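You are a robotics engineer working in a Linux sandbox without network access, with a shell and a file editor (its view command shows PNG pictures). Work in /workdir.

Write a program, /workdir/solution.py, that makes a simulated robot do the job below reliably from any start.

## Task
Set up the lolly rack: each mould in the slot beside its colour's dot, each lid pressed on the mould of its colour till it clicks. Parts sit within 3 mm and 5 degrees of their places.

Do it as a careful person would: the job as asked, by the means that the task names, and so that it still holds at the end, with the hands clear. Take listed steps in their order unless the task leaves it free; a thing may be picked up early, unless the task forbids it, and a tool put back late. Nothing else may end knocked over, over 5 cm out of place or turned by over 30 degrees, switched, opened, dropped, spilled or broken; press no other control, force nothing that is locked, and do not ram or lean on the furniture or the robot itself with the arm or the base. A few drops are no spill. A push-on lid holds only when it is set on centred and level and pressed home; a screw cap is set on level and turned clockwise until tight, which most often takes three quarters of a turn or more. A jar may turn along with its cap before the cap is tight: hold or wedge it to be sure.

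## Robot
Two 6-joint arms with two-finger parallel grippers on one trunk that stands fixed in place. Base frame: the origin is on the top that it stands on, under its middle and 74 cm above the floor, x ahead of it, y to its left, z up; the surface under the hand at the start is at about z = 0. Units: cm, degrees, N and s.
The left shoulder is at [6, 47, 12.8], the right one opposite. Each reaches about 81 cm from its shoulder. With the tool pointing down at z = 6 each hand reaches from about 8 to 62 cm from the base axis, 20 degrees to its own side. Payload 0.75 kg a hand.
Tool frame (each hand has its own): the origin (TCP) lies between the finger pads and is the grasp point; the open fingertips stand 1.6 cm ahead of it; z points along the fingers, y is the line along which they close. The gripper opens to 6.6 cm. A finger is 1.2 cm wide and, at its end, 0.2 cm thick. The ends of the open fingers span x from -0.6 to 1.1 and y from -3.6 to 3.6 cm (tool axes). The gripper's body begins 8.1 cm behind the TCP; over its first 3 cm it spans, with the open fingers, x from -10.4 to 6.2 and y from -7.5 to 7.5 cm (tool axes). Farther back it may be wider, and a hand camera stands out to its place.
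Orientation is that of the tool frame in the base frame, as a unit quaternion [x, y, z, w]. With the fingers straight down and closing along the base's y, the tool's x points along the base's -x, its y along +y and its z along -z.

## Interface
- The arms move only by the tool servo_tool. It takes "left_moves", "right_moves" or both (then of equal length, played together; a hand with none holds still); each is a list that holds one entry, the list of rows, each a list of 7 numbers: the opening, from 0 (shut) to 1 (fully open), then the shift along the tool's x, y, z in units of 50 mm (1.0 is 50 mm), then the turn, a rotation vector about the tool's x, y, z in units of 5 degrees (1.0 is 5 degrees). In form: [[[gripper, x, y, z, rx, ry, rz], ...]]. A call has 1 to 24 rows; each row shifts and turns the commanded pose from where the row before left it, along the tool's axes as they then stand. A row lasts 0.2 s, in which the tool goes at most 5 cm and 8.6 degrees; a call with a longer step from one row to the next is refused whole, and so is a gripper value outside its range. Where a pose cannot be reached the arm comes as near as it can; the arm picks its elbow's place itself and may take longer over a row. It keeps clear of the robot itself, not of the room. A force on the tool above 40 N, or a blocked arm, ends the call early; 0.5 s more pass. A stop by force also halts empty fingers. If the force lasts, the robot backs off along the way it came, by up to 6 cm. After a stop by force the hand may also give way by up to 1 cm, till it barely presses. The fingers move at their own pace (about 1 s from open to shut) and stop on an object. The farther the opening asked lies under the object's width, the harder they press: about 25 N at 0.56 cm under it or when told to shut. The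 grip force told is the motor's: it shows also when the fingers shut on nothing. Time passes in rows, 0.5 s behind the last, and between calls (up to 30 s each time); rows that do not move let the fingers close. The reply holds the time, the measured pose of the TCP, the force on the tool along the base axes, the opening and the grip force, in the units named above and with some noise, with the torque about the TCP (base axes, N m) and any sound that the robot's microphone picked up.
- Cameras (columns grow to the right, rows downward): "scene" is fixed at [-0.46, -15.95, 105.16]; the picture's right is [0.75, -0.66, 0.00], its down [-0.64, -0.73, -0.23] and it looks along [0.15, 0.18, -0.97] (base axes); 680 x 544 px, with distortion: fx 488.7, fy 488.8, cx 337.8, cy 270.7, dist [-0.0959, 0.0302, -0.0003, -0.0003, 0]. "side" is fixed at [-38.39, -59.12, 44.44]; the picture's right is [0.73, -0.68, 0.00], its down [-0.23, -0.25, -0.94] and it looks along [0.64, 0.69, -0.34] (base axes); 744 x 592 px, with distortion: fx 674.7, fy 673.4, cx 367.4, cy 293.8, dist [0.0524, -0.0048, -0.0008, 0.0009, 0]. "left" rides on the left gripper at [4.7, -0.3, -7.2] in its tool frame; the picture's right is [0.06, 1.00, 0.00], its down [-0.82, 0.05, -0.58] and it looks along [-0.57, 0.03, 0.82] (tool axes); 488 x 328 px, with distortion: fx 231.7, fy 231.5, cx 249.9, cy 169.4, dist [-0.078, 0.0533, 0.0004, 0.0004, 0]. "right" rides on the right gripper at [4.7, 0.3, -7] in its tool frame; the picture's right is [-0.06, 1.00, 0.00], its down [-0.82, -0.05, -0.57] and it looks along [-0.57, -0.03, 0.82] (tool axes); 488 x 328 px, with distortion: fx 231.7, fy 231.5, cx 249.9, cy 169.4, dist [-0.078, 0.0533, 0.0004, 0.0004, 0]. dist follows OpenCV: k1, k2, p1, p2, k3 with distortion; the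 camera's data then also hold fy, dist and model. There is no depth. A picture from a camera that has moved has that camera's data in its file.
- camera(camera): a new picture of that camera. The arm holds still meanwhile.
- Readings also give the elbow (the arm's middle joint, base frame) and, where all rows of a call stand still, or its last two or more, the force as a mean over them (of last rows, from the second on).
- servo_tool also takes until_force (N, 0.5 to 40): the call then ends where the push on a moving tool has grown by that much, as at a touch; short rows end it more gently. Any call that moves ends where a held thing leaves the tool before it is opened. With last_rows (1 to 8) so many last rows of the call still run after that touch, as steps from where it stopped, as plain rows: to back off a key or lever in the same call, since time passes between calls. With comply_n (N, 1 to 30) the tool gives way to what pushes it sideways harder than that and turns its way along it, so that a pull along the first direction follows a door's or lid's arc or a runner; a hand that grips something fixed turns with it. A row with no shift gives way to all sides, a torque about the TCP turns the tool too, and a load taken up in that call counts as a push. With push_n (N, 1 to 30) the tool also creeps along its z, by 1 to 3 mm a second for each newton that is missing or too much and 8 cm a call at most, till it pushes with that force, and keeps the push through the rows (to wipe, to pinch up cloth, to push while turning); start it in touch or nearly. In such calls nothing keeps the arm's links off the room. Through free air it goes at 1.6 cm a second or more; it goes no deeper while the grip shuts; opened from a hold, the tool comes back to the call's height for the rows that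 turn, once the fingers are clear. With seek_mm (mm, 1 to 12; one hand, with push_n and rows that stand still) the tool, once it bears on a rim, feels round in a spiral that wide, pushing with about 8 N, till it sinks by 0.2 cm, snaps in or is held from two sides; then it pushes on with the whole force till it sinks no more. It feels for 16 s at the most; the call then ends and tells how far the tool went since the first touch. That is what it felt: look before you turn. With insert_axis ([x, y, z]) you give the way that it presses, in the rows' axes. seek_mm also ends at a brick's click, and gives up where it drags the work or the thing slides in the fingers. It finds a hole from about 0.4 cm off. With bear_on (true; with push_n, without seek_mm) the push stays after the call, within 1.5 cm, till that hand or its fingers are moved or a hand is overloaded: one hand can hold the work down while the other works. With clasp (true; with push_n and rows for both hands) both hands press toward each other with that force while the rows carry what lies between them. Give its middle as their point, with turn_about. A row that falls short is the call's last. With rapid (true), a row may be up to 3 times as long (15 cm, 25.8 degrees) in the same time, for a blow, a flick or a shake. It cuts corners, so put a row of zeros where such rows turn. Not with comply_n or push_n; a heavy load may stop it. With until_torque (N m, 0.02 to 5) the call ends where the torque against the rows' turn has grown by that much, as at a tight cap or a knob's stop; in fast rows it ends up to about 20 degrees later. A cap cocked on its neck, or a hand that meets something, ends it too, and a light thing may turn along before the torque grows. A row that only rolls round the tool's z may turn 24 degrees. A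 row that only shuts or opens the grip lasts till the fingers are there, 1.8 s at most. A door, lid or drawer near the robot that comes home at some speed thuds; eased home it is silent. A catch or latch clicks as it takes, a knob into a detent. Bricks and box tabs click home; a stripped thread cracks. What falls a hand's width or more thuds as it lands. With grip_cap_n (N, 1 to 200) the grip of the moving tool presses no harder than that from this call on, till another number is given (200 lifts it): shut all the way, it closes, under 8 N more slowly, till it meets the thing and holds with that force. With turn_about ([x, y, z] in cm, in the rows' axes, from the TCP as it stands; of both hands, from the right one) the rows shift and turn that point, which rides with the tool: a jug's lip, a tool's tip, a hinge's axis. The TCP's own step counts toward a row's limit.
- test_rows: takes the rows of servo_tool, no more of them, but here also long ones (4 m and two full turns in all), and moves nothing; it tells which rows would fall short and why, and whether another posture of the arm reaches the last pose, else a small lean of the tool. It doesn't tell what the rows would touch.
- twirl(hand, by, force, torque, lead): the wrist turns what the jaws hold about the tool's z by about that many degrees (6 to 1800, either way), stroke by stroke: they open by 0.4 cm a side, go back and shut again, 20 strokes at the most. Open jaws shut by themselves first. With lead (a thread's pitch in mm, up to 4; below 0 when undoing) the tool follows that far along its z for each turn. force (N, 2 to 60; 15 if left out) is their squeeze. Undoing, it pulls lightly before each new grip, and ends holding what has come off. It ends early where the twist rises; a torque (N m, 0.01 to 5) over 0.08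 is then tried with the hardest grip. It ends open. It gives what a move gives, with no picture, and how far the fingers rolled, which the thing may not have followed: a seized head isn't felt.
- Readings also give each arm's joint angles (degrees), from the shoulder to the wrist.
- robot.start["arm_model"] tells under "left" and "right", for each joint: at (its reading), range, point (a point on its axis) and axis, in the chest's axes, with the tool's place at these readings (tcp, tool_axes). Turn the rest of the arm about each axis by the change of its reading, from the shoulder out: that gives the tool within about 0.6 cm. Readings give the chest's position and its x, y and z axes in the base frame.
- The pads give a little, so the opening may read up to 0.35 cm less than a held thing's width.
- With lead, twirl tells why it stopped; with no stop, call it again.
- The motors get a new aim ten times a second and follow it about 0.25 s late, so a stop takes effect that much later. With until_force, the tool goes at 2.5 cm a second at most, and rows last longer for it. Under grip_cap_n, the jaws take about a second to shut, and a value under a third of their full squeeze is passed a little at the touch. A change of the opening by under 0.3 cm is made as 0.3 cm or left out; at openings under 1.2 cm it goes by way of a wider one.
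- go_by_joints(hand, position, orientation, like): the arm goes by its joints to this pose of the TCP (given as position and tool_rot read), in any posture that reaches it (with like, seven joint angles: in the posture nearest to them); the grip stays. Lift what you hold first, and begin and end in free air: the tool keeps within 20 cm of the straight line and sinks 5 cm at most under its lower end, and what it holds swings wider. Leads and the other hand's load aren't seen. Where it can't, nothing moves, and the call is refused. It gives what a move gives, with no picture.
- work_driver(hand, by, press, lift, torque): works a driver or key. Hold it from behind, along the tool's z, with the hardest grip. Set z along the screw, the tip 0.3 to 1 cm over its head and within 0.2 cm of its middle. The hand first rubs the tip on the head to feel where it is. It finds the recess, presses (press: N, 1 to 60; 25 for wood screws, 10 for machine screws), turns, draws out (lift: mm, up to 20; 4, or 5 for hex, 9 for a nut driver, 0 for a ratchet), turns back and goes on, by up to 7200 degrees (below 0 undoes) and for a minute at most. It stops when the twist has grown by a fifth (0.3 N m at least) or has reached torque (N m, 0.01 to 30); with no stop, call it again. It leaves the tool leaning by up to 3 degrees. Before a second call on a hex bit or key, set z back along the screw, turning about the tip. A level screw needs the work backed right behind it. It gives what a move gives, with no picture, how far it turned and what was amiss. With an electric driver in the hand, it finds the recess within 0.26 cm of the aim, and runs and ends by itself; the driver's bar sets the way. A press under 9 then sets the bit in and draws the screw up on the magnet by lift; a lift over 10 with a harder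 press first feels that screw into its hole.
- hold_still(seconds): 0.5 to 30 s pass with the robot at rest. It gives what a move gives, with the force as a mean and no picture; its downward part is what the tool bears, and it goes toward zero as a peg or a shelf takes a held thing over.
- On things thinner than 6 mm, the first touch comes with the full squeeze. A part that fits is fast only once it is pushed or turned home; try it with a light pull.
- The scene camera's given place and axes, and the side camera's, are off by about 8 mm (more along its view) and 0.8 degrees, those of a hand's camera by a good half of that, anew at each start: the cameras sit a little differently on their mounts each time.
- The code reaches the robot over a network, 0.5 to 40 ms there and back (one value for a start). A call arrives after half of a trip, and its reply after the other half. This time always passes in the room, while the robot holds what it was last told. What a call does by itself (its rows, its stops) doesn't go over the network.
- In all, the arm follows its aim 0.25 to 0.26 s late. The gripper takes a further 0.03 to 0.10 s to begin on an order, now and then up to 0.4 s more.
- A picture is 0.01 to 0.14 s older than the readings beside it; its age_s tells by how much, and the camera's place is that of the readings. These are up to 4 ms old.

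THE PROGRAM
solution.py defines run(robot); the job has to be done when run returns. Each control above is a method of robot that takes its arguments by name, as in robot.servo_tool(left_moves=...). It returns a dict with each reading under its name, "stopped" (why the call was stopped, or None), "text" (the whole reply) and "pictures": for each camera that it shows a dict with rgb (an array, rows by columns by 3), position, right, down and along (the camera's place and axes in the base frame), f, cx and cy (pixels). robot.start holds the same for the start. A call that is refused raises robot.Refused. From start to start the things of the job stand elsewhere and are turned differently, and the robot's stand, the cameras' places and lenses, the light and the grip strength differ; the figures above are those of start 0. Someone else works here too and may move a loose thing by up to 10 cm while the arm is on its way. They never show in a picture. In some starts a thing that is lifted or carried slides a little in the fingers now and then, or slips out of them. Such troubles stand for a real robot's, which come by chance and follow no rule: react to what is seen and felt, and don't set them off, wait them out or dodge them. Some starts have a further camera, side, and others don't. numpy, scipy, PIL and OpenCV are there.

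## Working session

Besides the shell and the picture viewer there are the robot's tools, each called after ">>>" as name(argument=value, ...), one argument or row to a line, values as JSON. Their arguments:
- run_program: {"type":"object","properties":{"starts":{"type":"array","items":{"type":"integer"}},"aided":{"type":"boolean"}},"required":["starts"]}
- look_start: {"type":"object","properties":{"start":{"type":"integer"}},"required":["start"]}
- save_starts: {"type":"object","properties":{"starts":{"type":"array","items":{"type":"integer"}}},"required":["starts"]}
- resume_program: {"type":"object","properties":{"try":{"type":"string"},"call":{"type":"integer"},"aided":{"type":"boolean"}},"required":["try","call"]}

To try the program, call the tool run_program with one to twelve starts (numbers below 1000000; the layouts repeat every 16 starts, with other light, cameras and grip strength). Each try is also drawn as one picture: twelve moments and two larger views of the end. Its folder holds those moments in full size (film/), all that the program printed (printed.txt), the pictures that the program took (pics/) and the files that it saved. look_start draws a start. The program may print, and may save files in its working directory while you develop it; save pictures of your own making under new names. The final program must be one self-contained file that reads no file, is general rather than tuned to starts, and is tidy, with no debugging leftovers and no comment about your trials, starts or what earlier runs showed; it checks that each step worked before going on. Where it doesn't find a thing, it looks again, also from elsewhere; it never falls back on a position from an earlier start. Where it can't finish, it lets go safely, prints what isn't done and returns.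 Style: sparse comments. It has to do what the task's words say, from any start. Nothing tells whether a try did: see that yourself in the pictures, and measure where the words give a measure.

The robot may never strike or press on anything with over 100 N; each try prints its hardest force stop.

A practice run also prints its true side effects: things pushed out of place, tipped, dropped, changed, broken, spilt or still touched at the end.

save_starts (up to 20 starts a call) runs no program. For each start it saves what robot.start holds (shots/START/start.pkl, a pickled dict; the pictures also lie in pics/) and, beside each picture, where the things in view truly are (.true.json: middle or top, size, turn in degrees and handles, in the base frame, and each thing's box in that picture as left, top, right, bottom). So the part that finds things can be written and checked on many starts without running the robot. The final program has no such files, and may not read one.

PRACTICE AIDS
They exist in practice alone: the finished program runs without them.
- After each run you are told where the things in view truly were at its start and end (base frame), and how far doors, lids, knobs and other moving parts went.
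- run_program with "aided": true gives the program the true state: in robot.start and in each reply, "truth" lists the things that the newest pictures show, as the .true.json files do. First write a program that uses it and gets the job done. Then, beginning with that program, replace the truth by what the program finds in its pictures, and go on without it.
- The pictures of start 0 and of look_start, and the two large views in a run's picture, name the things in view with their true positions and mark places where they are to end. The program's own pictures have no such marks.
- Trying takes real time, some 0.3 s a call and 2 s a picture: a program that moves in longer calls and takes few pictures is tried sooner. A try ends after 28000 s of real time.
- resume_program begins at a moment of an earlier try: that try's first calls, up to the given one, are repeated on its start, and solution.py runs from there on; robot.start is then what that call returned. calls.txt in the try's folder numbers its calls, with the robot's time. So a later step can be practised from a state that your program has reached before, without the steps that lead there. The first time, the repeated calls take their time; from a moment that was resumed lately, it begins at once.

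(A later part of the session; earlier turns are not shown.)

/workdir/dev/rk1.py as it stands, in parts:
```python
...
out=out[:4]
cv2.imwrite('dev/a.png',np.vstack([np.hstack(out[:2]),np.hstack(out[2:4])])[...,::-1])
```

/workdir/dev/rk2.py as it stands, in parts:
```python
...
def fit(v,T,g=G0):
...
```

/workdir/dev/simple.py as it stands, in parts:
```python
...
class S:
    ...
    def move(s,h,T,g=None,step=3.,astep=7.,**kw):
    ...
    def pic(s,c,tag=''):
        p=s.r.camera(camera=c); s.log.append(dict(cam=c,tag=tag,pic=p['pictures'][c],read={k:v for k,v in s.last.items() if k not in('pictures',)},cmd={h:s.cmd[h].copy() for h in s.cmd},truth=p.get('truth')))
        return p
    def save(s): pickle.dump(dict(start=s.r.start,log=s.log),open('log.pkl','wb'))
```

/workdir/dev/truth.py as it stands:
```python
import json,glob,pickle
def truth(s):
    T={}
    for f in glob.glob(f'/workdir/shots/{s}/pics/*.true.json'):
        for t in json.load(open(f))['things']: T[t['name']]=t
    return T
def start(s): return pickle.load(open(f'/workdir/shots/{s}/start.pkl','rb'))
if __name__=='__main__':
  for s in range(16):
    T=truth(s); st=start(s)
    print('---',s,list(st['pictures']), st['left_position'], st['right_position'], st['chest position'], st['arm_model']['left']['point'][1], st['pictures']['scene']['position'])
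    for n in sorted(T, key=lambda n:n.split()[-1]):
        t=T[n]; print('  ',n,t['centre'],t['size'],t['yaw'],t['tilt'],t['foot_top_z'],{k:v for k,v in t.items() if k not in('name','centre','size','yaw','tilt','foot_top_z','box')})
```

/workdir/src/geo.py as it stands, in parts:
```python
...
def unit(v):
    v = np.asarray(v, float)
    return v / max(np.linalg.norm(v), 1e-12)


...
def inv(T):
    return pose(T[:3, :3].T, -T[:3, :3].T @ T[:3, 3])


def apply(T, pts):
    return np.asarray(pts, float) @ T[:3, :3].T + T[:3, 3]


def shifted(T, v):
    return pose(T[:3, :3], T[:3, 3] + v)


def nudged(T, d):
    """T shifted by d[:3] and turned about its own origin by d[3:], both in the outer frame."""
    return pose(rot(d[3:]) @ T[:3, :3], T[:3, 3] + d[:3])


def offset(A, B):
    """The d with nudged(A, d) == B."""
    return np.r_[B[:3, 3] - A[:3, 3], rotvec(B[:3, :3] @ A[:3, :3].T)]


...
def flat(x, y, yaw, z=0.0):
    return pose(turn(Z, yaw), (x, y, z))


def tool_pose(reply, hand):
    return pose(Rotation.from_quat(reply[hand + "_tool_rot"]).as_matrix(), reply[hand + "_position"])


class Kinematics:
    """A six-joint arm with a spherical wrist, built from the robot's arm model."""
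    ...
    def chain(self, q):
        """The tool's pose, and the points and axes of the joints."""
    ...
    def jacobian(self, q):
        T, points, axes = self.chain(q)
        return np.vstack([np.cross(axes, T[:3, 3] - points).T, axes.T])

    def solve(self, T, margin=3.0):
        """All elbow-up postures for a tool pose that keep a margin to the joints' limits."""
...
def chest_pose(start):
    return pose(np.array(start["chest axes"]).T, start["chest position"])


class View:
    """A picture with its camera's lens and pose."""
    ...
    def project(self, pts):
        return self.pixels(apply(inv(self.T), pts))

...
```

```bash
cd /workdir; cat > dev/rk3.py <<'E'
import sys,pickle; sys.path[:0]=['/workdir/src','/workdir/dev']
from rk2 import *
np.set_printoptions(suppress=True,linewidth=200)
G=np.array([8.63,3,.91,4.5,3,2.35,1.25,10.5,6.5])
def analyse(run):
  L=pickle.load(open(run+'/log.pkl','rb')); t=[t for t in L['start']['truth'] if t['name']=='lolly rack'][0]; TR=flat(*t['centre'][:2],t['yaw'],8.2)
  for h in('left','right'):
    k=Kinematics(L['start']['arm_model'][h],chest_pose(L['start'])); D=[]
    for e in L['log']:
        if e['cam']!=h: continue
        v=View(e['pic']); T,ok,E,n,f=fit(v,TR,G); q=np.delete(e['read'][h+'_joint angles'],2); tool=tool_pose(e['read'],h)
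        if ok.sum()<100 or np.median(np.abs(f))>.4: print('bad',e['tag']); continue
        D.append((q,tool,inv(tool)@v.T,TR@inv(T)@v.T,e['tag']))
    print(h,'mount',np.std([d[2][:3,3] for d in D],0).round(3),np.mean([d[2][:3,3] for d in D],0).round(3),'fk-read',np.abs([offset(k.chain(d[0])[0],d[1]) for d in D]).max(0).round(3))
    def res(x,sag):
        R=[]
        for q,tool,M,true,_ in D:
            dq=x[:6].copy(); _,P,A=k.chain(q)
            if sag:
                for j,jj in((1,0),(2,1),(4,2)): dq[j]+=x[12+jj]*np.cross(tool[:3,3]-8*tool[:3,2]-P[j],-Z)@A[j]/40
            C=nudged(tool,k.jacobian(q)@np.radians(dq))@nudged(M,np.r_[x[6:9],np.radians(x[9:12])]); d=offset(C,true)
            R.append(np.r_[d[:3]*10,np.degrees(d[3:])*3])
        return np.r_[np.ravel(R),x[:6]/3,x[6:9]/.3,x[9:12]/.3,x[12:]/2]
    for sag in(0,1):
        r=optimize.least_squares(res,np.zeros(15),args=(sag,)); F=r.fun[:6*len(D)].reshape(-1,6)/[1,1,1,3,3,3]; print(r.x.round(2)); print('  rms mm/deg',F.std(0).round(2),'max',np.abs(F).max(0).round(2))
if __name__=='__main__':
  for r in sys.argv[1:]: analyse(r)
E
python3 dev/rk3.py runs/003_start11
```

```text
left mount [0.033 0.037 0.021] [ 4.694 -0.315 -7.141] fk-read [0.062 0.039 0.07  0.002 0.001 0.002]
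[-0.18 -0.68  0.5   1.33 -0.66  0.91  0.15 -0.28  0.29  0.18 -0.48  0.02  0.    0.    0.  ]
  rms mm/deg [0.73 0.81 0.84 0.13 0.15 0.09] max [1.18 2.18 1.66 0.29 0.27 0.22]
[-0.17 -1.12  2.12  1.31 -0.85  0.93  0.14 -0.28  0.26  0.21 -0.42  0.02  0.3  -1.87  0.46]
  rms mm/deg [0.72 0.84 0.4  0.14 0.16 0.09] max [1.25 2.18 0.86 0.3  0.3  0.21]
right mount [0.026 0.031 0.046] [ 4.636  0.212 -7.271] fk-read [0.028 0.042 0.041 0.001 0.002 0.001]
[-0.5  -0.14  0.08  2.56 -1.   -2.06  0.13 -0.23 -0.29  0.15 -0.22 -0.01  0.    0.    0.  ]
  rms mm/deg [0.42 0.27 1.16 0.16 0.13 0.08] max [0.54 0.62 2.03 0.3  0.26 0.2 ]
[-0.56 -1.4   0.27  2.58 -1.06 -2.13  0.17 -0.19 -0.28  0.17 -0.17 -0.01  1.07 -0.25  0.62]
  rms mm/deg [0.42 0.21 0.46 0.21 0.09 0.08] max [0.67 0.45 0.92 0.48 0.16 0.18]
```

```bash
cd /workdir; cat > solution.py <<'E'
import sys; sys.path[:0]=['/workdir/src','/workdir/dev']
from simple import *
def aim(c,yaw,tilt,lean,d):
    P=tool([0,0,0],yaw,tilt,lean); P[:3,3]=c-P[:3,:3]@np.array([4.7-(d+7)*math.sin(.33),0,-7+(d+7)*math.cos(.33)]); return P
def run(robot):
    s=S(robot); T={t['name']:t for t in robot.start['truth']}
    c=np.array(T['lolly rack']['centre']); c[2]=8.2
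    park={'left':tool([30,45,30],0),'right':tool([30,-45,30],0)}
    for h in park: s.move(h,shifted(s.cmd[h],[-3,0,30-s.cmd[h][2,3]])); s.move(h,park[h])
    T={t['name']:t for t in s.pic('scene')['truth']}
    F=[]
    for h,base in(('left',-60),('right',60)):
        for yaw,tilt,lean,d in [(0,10,0,16),(60,0,0,16),(0,40,15,16),(0,20,25,18),(0,20,-25,18),(-70,10,0,16),(0,10,0,12)]:
            P=aim(c,base+yaw,tilt,lean,d)
            if not s.kin[h].solve(P): print('skip',h,yaw,tilt,lean,d); continue
            s.move(h,P); s.pic(h,f'rack {yaw},{tilt},{lean},{d}')
        for g in(.75,.5,.25,0,1): s.move(h,P,g); s.move(h,P,g); s.pic(h,f'finger {g}')
        names=['green mould'] if h=='left' else ['yellow lid','blue lid']
        for n in names:
            o=np.array(T[n]['centre']); 
            for yaw,tilt,lean,d in [(0,0,0,8),(50,20,0,7),(-50,20,0,7),(0,40,0,7),(-20,25,25,7),(20,25,-25,7)]:
                P=aim(o+[0,0,1.5],base/2+yaw,tilt,lean,d+2)
                if not s.kin[h].solve(P): print('skip',h,yaw,tilt,lean,d); continue
                s.move(h,shifted(s.cmd[h],[0,0,max(0,20-s.cmd[h][2,3])])); s.move(h,shifted(P,[0,0,max(0,20-P[2,3])])); s.move(h,P); s.pic(h,f'{n} {yaw},{tilt},{lean},{d}')
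        s.move(h,shifted(s.cmd[h],[0,0,10]))
        rng=np.random.default_rng(1)
        for P0 in (tool(c+[0,-base/10,14],base),tool([35,-base/2,22],0)):
          s.move(h,P0); k=s.kin[h]; q=k.solve(P0)[0]
          for i in range(36):
            if i%6==0: dq=rng.choice([-1,1],6)*rng.uniform(.05,.6,6)
            if i%6==4: dq=dq*0
            q=q+dq; r=s.move(h,k.chain(q)[0]); F.append((h,q,tool_pose(r,h),r[h+'_joint angles'],r[h+'_ft_force'],r[h+'_wrist_torque'],r['clock']))
        s.move(h,park[h])
    s.save(); pickle.dump(F,open('fr.pkl','wb'))
E
```

```text
(no output)
```

>>> run_program(
  starts=[3],
  aided=true,
)

```text
start 3: the program ran to its end; ended at 264 s after 283 calls; force stops 0; side effects: none; picture: runs/004_start3/film.png
truly, at the start (base frame, cm): lolly rack middle [24.0, 5.9, 4.1], turned -103.0 degrees; red mould middle [28.3, 36.0, 4.4], turned -100.0 degrees; yellow mould middle [31.1, 24.1, 4.4], turned -26.0 degrees; green mould middle [22.5, 25.4, 4.4], turned -98.0 degrees; blue mould middle [20.2, 34.2, 4.4], turned 100.0 degrees; red lid middle [15.8, -26.1, 6.8], turned -89.0 degrees; yellow lid middle [18.9, -11.9, 1.8], turned 107.0 degrees; green lid middle [29.7, -20.4, 1.8], turned -108.0 degrees; blue lid middle [9.8, -26.2, 6.8], turned -89.0 degrees; leaflet middle [50.3, 9.1, 13.3], turned -81.0 degrees; lid holder middle [12.8, -26.1, 3.4], turned -89.0 degrees
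truly, at the end (base frame, cm): lolly rack middle [24.0, 5.9, 4.1], turned -103.0 degrees; red mould middle [28.3, 36.0, 4.4], turned -100.0 degrees; yellow mould middle [31.1, 24.1, 4.4], turned -26.0 degrees; green mould middle [22.5, 25.4, 4.4], turned -98.0 degrees; blue mould middle [20.2, 34.2, 4.4], turned 100.0 degrees; red lid middle [15.8, -26.1, 6.8], turned -89.0 degrees; yellow lid middle [18.9, -11.9, 1.8], turned 107.0 degrees; green lid middle [29.7, -20.4, 1.8], turned -108.0 degrees; blue lid middle [9.8, -26.2, 6.8], turned -89.0 degrees; lid holder middle [12.8, -26.1, 3.4], turned -89.0 degrees
skip right 60 0 0 16
skip right -70 10 0 16
```

```bash
cd /workdir; cat > dev/fr1.py <<'E'
import sys,pickle; sys.path[:0]=['/workdir/src','/workdir/dev']
from geo import *
import matplotlib; matplotlib.use('Agg'); import matplotlib.pyplot as plt
run=sys.argv[1]
L=pickle.load(open(run+'/log.pkl','rb')); F=pickle.load(open(run+'/fr.pkl','rb'))
K={h:Kinematics(L['start']['arm_model'][h],chest_pose(L['start'])) for h in('left','right')}
fig,ax=plt.subplots(6,4,figsize=(17,11))
for b in range(4):
    f=F[36*b:36*b+36]; k=K[f[0][0]]; qc=np.array([x[1] for x in f]); qm=np.array([np.delete(x[3],2) for x in f])
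    for j in range(6): ax[j,b].plot(qc[:,j],'.-'); ax[j,b].plot(qm[:,j],'.-'); ax[j,b].grid()
plt.tight_layout(); plt.savefig('dev/a.png',dpi=90)
E
python3 dev/fr1.py runs/004_start3 2>&1 | tail -1; python3 - <<'E'
import pickle,numpy as np,cv2
L=pickle.load(open('/workdir/runs/004_start3/log.pkl','rb'))
ims=[e['pic']['rgb'][:220,84:404] for e in L['log'] if 'mould' in e['tag'] or 'lid' in e['tag']]
cv2.imwrite('/workdir/dev/b.png',np.vstack([np.hstack(ims[i:i+6]) for i in range(0,18,6)])[...,::-1])
E
```

```text
ModuleNotFoundError: No module named 'matplotlib'
```

View /workdir/dev/b.png

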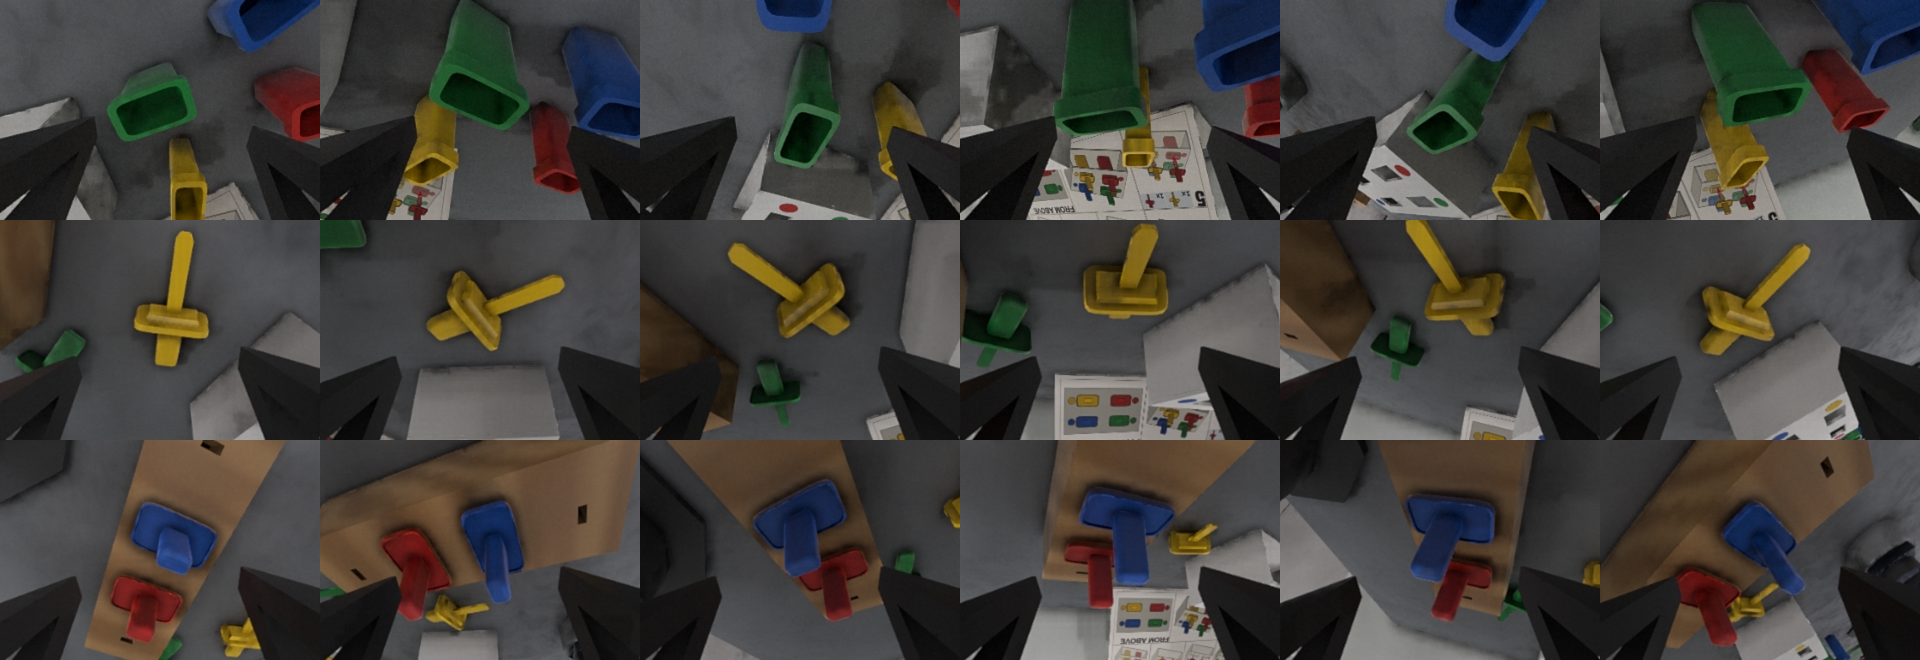

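```bash
cd /workdir; cat > dev/fr1.py <<'E'
import sys,pickle; sys.path[:0]=['/workdir/src','/workdir/dev']
from geo import *
np.set_printoptions(suppress=True,linewidth=200,precision=2)
run=sys.argv[1]
L=pickle.load(open(run+'/log.pkl','rb')); F=pickle.load(open(run+'/fr.pkl','rb'))
W=np.full((6*170,4*420,3),255,np.uint8)
for b in range(4):
    f=F[36*b:36*b+36]; qc=np.array([x[1] for x in f]); qm=np.array([np.delete(x[3],2) for x in f])
    for j in range(6):
        m=qc[:,j].mean()
        for g in range(-4,5): cv2.line(W,(b*420,int(j*170+85-g*20)),(b*420+410,int(j*170+85-g*20)),(220,220,220))
        for q,c in((qc,(255,0,0)),(qm,(0,0,255))):
            p=np.c_[b*420+10+np.arange(36)*11,j*170+85-(q[:,j]-m)*20].astype(np.int32); cv2.polylines(W,[p],False,c,1,cv2.LINE_AA)
    e=qm-qc; print('min',e.min(0),'max',e.max(0),qc[0])
cv2.imwrite('dev/a.png',W)
ims=[e['pic']['rgb'][:180,154:354] for e in L['log'] if 'mould' in e['tag'] or 'lid' in e['tag']]
ims=[cv2.resize(cv2.convertScaleAbs(ims[i],alpha=1.5),None,fx=2.6,fy=2.6,interpolation=cv2.INTER_CUBIC) for i in(1,3,6,7,9,15)]
cv2.imwrite('/workdir/dev/b.png',np.vstack([np.hstack(ims[i:i+3]) for i in range(0,6,3)])[...,::-1])
E
python3 dev/fr1.py runs/004_start3; python3 dev/rk3.py runs/004_start3 2>&1 | grep -v bad
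```

```text
min [-0.28 -0.56 -0.81 -0.73 -0.33 -0.33] max [0.37 1.53 0.19 0.04 0.45 0.6 ] [62.31  6.96 83.01  0.51 90.28  2.49]
min [-0.33 -0.7  -0.57 -0.16 -0.62 -0.37] max [0.11 1.17 0.58 0.49 0.19 0.36] [29.87 -4.97 96.42 -0.2  87.68 30.77]
min [-0.1  -0.78 -0.94 -0.82 -0.51 -0.35] max [0.64 1.93 0.16 0.05 0.71 0.57] [ 68.46  32.68  43.84   0.51 103.71   8.61]
min [-0.46 -1.2  -0.42  0.32 -0.7  -0.85] max [-0.01  0.93  1.03  0.8   0.01 -0.03] [29.88 -4.93 96.39 -0.2  87.65 30.75]
left mount [0.033 0.023 0.016] [ 4.729 -0.232 -7.147] fk-read [0.048 0.038 0.059 0.002 0.002 0.003]
[-0.71  0.86 -1.15 -1.14  3.38 -0.34 -0.22 -0.17  0.05  0.02 -0.07  0.02  0.    0.    0.  ]
  rms mm/deg [0.6  1.23 1.28 0.15 0.21 0.15] max [1.17 3.25 2.52 0.35 0.42 0.41]
[-0.79  1.85 -1.81 -1.05  3.45 -0.48 -0.21 -0.22  0.05 -0.07 -0.16  0.02 -0.95  0.74  0.16]
  rms mm/deg [0.67 1.26 0.76 0.2  0.21 0.15] max [1.21 3.1  1.37 0.38 0.46 0.42]
right mount [0.025 0.024 0.04 ] [ 4.659  0.357 -7.238] fk-read [0.066 0.042 0.063 0.003 0.002 0.002]
[ 0.01  0.57 -0.31 -0.81  1.26  2.58  0.06 -0.12  0.42 -0.25  0.16  0.05  0.    0.    0.  ]
  rms mm/deg [0.9  0.5  1.22 0.18 0.16 0.06] max [2.29 1.06 3.09 0.38 0.45 0.19]
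[-0.    0.79 -0.08 -0.77  1.22  2.55  0.07 -0.12  0.42 -0.21  0.13  0.04 -0.17 -0.35  1.11]
  rms mm/deg [0.9  0.51 1.2  0.16 0.16 0.06] max [2.19 1.04 2.97 0.36 0.44 0.16]
```

View /workdir/dev/a.png

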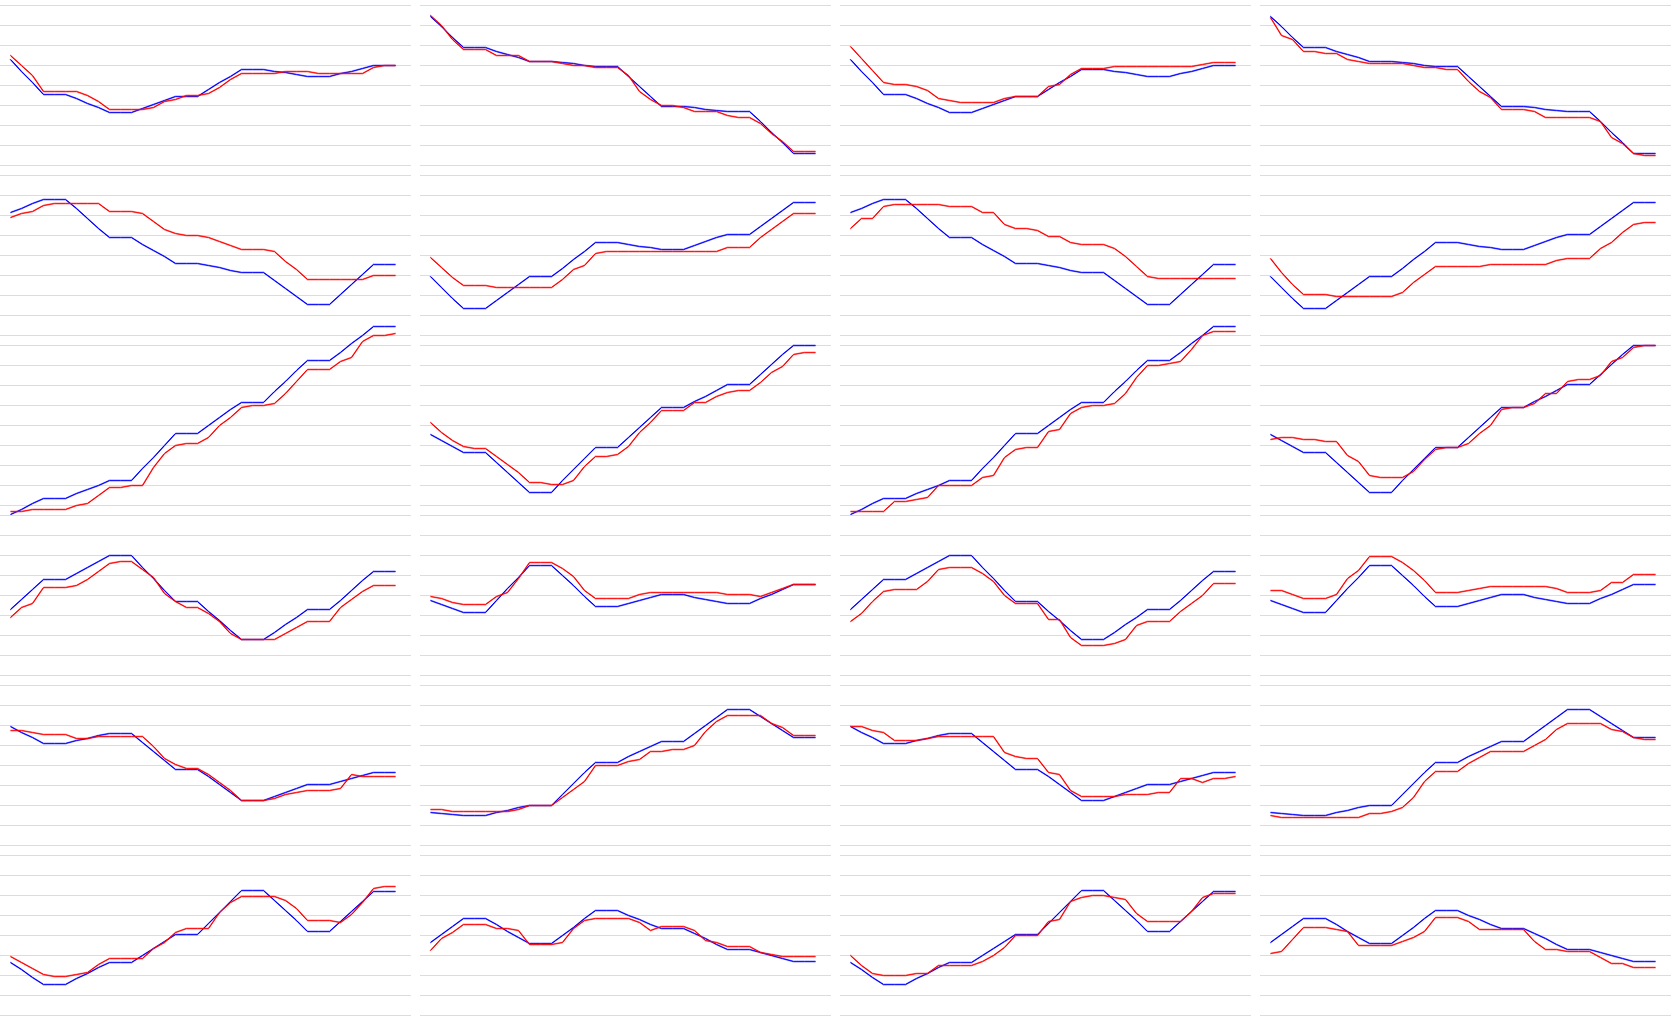

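View /workdir/dev/b.png

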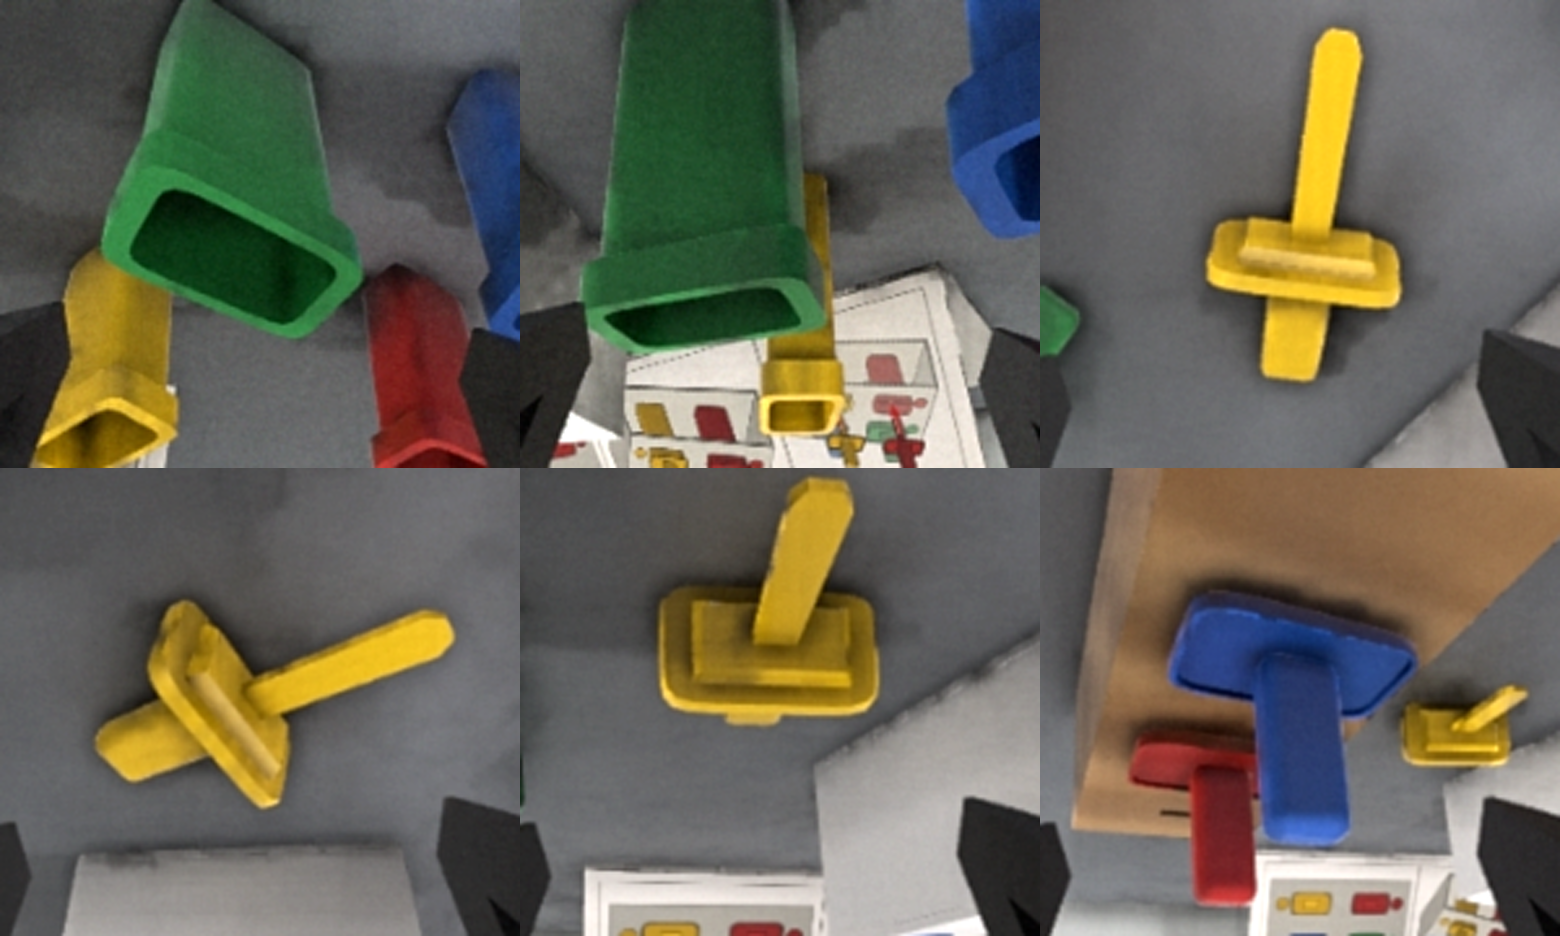

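```bash
cd /workdir; python3 -c "
import sys; sys.path[:0]=['dev']
from truth import *
print(start(3)['pictures']['side']['position'],start(3)['pictures']['side']['along'])"; cat > solution.py <<'E'
import sys; sys.path[:0]=['/workdir/src','/workdir/dev']
from simple import *
def aim(c,yaw,tilt,lean,d):
    P=tool([0,0,0],yaw,tilt,lean); P[:3,3]=c-P[:3,:3]@np.array([4.7-(d+7)*math.sin(.33),0,-7+(d+7)*math.cos(.33)]); return P
def run(robot):
    s=S(robot); T={t['name']:t for t in robot.start['truth']}
    c=np.array(T['lolly rack']['centre']); c[2]=8.2
    park={'left':tool([30,45,30],0),'right':tool([30,-45,30],0)}
    for h in park: s.move(h,shifted(s.cmd[h],[-3,0,30-s.cmd[h][2,3]])); s.move(h,park[h])
    s.move('left',tool([10,85,30],85))
    s.pic('side','ref')
    for h,base in(('right',60),):
        for yaw,tilt,lean,d in [(0,10,0,16),(40,10,0,14),(0,40,15,16),(0,20,25,18),(0,20,-25,18),(-50,10,0,14),(0,10,0,12)]:
            P=aim(c,base+yaw,tilt,lean,d)
            if not s.kin[h].solve(P): print('skip',h,yaw,tilt,lean,d); continue
            s.move(h,P); s.pic(h,f'rack {yaw},{tilt},{lean},{d}')
        for y in range(-135,181,15):
            s.move(h,tool([30,-25,22],y+30)); s.pic('side',f'grip {y}')
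    s.save()
E
```

```text
[ 52.9  -68.56  31.95] [-0.4652  0.8574 -0.2202]
```

>>> run_program(
  starts=[3],
  aided=true,
)

```text
start 3: the program ran to its end; ended at 59 s after 64 calls; force stops 0; side effects: none; picture: runs/005_start3/film.png
truly, at the start (base frame, cm): lolly rack middle [24.0, 5.9, 4.1], turned -103.0 degrees; red mould middle [28.3, 36.0, 4.4], turned -100.0 degrees; yellow mould middle [31.1, 24.1, 4.4], turned -26.0 degrees; green mould middle [22.5, 25.4, 4.4], turned -98.0 degrees; blue mould middle [20.2, 34.2, 4.4], turned 100.0 degrees; red lid middle [15.8, -26.1, 6.8], turned -89.0 degrees; yellow lid middle [18.9, -11.9, 1.8], turned 107.0 degrees; green lid middle [29.7, -20.4, 1.8], turned -108.0 degrees; blue lid middle [9.8, -26.2, 6.8], turned -89.0 degrees; leaflet middle [50.3, 9.1, 13.3], turned -81.0 degrees; lid holder middle [12.8, -26.1, 3.4], turned -89.0 degrees
truly, at the end (base frame, cm): lolly rack middle [24.0, 5.9, 4.1], turned -103.0 degrees; red mould middle [28.3, 36.0, 4.4], turned -100.0 degrees; yellow mould middle [31.1, 24.1, 4.4], turned -26.0 degrees; green mould middle [22.5, 25.4, 4.4], turned -98.0 degrees; blue mould middle [20.2, 34.2, 4.4], turned 100.0 degrees; red lid middle [15.8, -26.1, 6.8], turned -89.0 degrees; yellow lid middle [18.9, -11.9, 1.8], turned 107.0 degrees; green lid middle [29.7, -20.4, 1.8], turned -108.0 degrees; blue lid middle [9.8, -26.2, 6.8], turned -89.0 degrees; lid holder middle [12.8, -26.1, 3.4], turned -89.0 degrees; leaflet middle [50.3, 9.1, 13.3], turned -81.0 degrees
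```

```bash
cd /workdir; cat > dev/gr1.py <<'E'
import sys,pickle; sys.path[:0]=['/workdir/src','/workdir/dev']
from geo import *
L=pickle.load(open('runs/005_start3/log.pkl','rb'))
out=[]
for e in L['log']:
    if not e['tag'].startswith('grip'): continue
    v=View(e['pic']); T=tool_pose(e['read'],'right'); d=T[:3,:3].T@unit(T[:3,3]-v.T[:3,3])
    if max(abs(d[0]),abs(d[1]))<.97: continue
    ax=0 if abs(d[1])>abs(d[0]) else 1
    a,z=np.meshgrid(np.arange(-13,13,.05),np.arange(-28,4,.05)); P=np.zeros(a.shape+(3,)); P[...,ax]=a; P[...,2]=z
    uv=v.project(apply(T,P)).astype(np.float32); im=cv2.convertScaleAbs(cv2.remap(v.rgb,uv[...,0],uv[...,1],cv2.INTER_CUBIC),alpha=2)
    for x in range(-12,13,2): im[::(2 if x==0 else 8),int(round((x+13)/.05))]=(255,0,255)
    for y in range(-28,4,2): im[int(round((y+28)/.05)),::(2 if y%10==0 else 8)]=(255,0,255)
    print(e['tag'],d.round(2),'xy'[ax]); out.append(im)
cv2.imwrite('dev/a.png',np.hstack(out[:4])[...,::-1])
E
python3 dev/gr1.py
```

```text
grip -90 [0.98 0.04 0.21] y
grip 0 [-0.04  0.98  0.21] x
grip 90 [-0.98 -0.04  0.21] y
grip 180 [ 0.04 -0.98  0.2 ] x
```

View /workdir/dev/a.png

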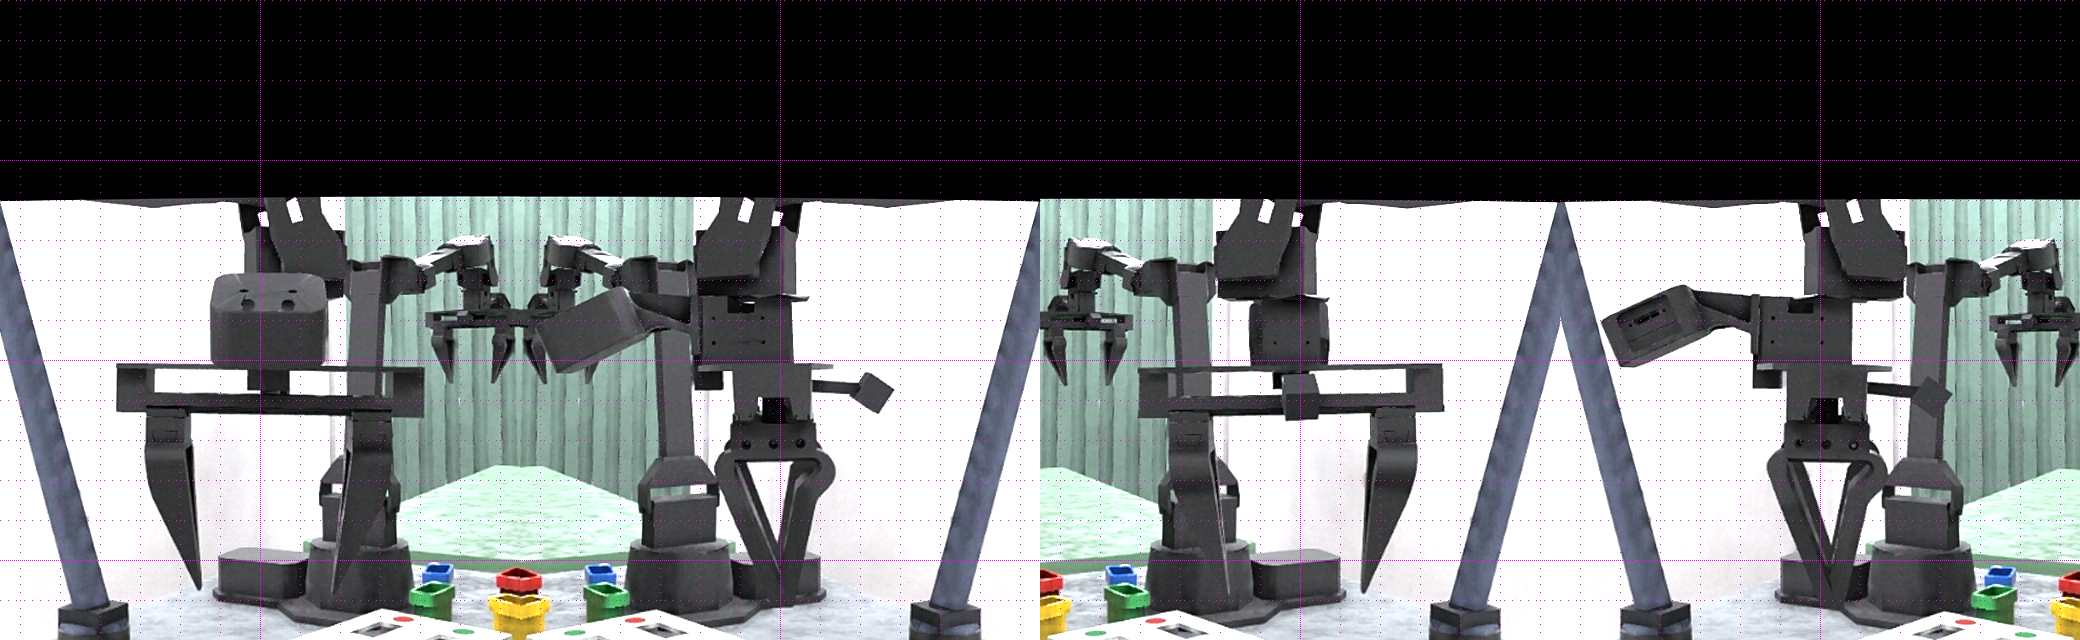

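>>> save_starts(
  starts=[16,17,18,19,20,21,22,23,24,25,26,27,28,29,30,31,45,61,77,100],
)

```text
shots/16: start.pkl, pics/000_scene.true.json, pics/000_right.true.json, pics/000_left.true.json, pics/000_side.true.json
shots/17: start.pkl, pics/000_scene.true.json, pics/000_right.true.json, pics/000_left.true.json, pics/000_side.true.json
shots/18: start.pkl, pics/000_scene.true.json, pics/000_right.true.json, pics/000_left.true.json, pics/000_side.true.json
shots/19: start.pkl, pics/000_scene.true.json, pics/000_right.true.json, pics/000_left.true.json, pics/000_side.true.json
shots/20: start.pkl, pics/000_scene.true.json, pics/000_right.true.json, pics/000_left.true.json, pics/000_side.true.json
shots/21: start.pkl, pics/000_scene.true.json, pics/000_right.true.json, pics/000_left.true.json, pics/000_side.true.json
shots/22: start.pkl, pics/000_scene.true.json, pics/000_right.true.json, pics/000_left.true.json, pics/000_side.true.json
shots/23: start.pkl, pics/000_scene.true.json, pics/000_right.true.json, pics/000_left.true.json, pics/000_side.true.json
shots/24: start.pkl, pics/000_scene.true.json, pics/000_right.true.json, pics/000_left.true.json, pics/000_side.true.json
shots/25: start.pkl, pics/000_scene.true.json, pics/000_right.true.json, pics/000_left.true.json, pics/000_side.true.json
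shots/26: start.pkl, pics/000_scene.true.json, pics/000_right.true.json, pics/000_left.true.json, pics/000_side.true.json
shots/27: start.pkl, pics/000_scene.true.json, pics/000_right.true.json, pics/000_left.true.json, pics/000_side.true.json
shots/28: start.pkl, pics/000_scene.true.json, pics/000_right.true.json, pics/000_left.true.json, pics/000_side.true.json
shots/29: start.pkl, pics/000_scene.true.json, pics/000_right.true.json, pics/000_left.true.json, pics/000_side.true.json
shots/30: start.pkl, pics/000_scene.true.json, pics/000_right.true.json, pics/000_left.true.json, pics/000_side.true.json
shots/31: start.pkl, pics/000_scene.true.json, pics/000_right.true.json, pics/000_left.true.json, pics/000_side.true.json
shots/45: start.pkl, pics/000_scene.true.json, pics/000_right.true.json, pics/000_left.true.json, pics/000_side.true.json
shots/61: start.pkl, pics/000_scene.true.json, pics/000_right.true.json, pics/000_left.true.json, pics/000_side.true.json
shots/77: start.pkl, pics/000_scene.true.json, pics/000_right.true.json, pics/000_left.true.json, pics/000_side.true.json
shots/100: start.pkl, pics/000_scene.true.json, pics/000_right.true.json, pics/000_left.true.json, pics/000_side.true.json
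```

```bash
cd /workdir; cat > dev/col.py <<'E'
import sys; sys.path[:0]=['/workdir/src','/workdir/dev']
from geo import *
from truth import *
import os
np.set_printoptions(suppress=True,linewidth=200,precision=2)
S=sorted(map(int,os.listdir('shots')))
for s in (13,29,45,61,77,4,20,100):
    st=start(s); T=truth(s); print(s,list(st['pictures']),st['pictures']['scene']['position'],st['pictures']['scene']['f'],st['pictures']['left']['f'],st['pictures']['left']['rgb'].shape,T['lolly rack']['centre'],T['red lid']['centre'],st['left_position'])
H=np.zeros((50,180))
for s in S:
    st=start(s)
    for c in('scene','left','right'):
        hsv=cv2.cvtColor(st['pictures'][c]['rgb'].astype(np.float32)/255,cv2.COLOR_RGB2HSV); m=hsv[...,2]>.15
        H+=np.histogram2d(hsv[...,1][m],(hsv[...,0][m]+60)%360,bins=(50,180),range=((0,1),(0,360)))[0]
im=cv2.applyColorMap(np.clip(np.log1p(H)*26,0,255).astype(np.uint8),cv2.COLORMAP_JET); im=cv2.resize(im,(1440,400),interpolation=cv2.INTER_NEAREST)
for h in range(0,360,20): im[::4,h*4]=255; cv2.putText(im,str(h-60),(h*4+2,395),0,.4,(255,255,255))
for k in range(10): im[k*40,::4]=255
cv2.imwrite('dev/a.png',im)
E
python3 dev/col.py
```

```text
13 ['scene', 'right', 'left', 'side'] [-19.11  -8.65 106.22] 596.3 231.7 (328, 488, 3) [18.4, -1.1, 4.1] [34.8, -36.3, 1.8] [34.14, 9.54, 24.34]
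29 ['scene', 'right', 'left', 'side'] [ 25.22 -14.55 112.86] 449.6 231.7 (328, 488, 3) [18.4, -1.1, 4.1] [34.8, -36.3, 1.8] [33.0, 12.92, 24.38]
45 ['scene', 'right', 'left', 'side'] [-15.99  -5.81 107.76] 585.3 231.7 (328, 488, 3) [18.4, -1.1, 4.1] [34.8, -36.3, 1.8] [32.01, 15.26, 24.4]
61 ['scene', 'right', 'left', 'side'] [  7.18   1.58 113.74] 558.0 231.7 (328, 488, 3) [18.4, -1.1, 4.1] [34.8, -36.3, 1.8] [33.6, 11.38, 24.35]
77 ['scene', 'right', 'left', 'side'] [ -8.21   3.41 110.6 ] 636.4 231.7 (328, 488, 3) [18.4, -1.1, 4.1] [34.8, -36.3, 1.8] [32.08, 15.13, 24.41]
4 ['scene', 'right', 'left', 'side'] [-11.13  50.99 140.38] 662.6 231.7 (328, 488, 3) [32.8, 3.6, 4.1] [35.5, -21.1, 1.8] [30.56, 18.01, 24.49]
20 ['scene', 'right', 'left', 'side'] [ 36.45  26.54 113.06] 477.4 231.7 (328, 488, 3) [32.8, 3.6, 4.1] [35.5, -21.1, 1.8] [30.55, 17.97, 27.24]
100 ['scene', 'right', 'left', 'side'] [  1.18  -9.14 113.14] 433.0 231.7 (328, 488, 3) [32.8, 3.6, 4.1] [35.5, -21.1, 1.8] [34.66, 23.46, 24.47]
```

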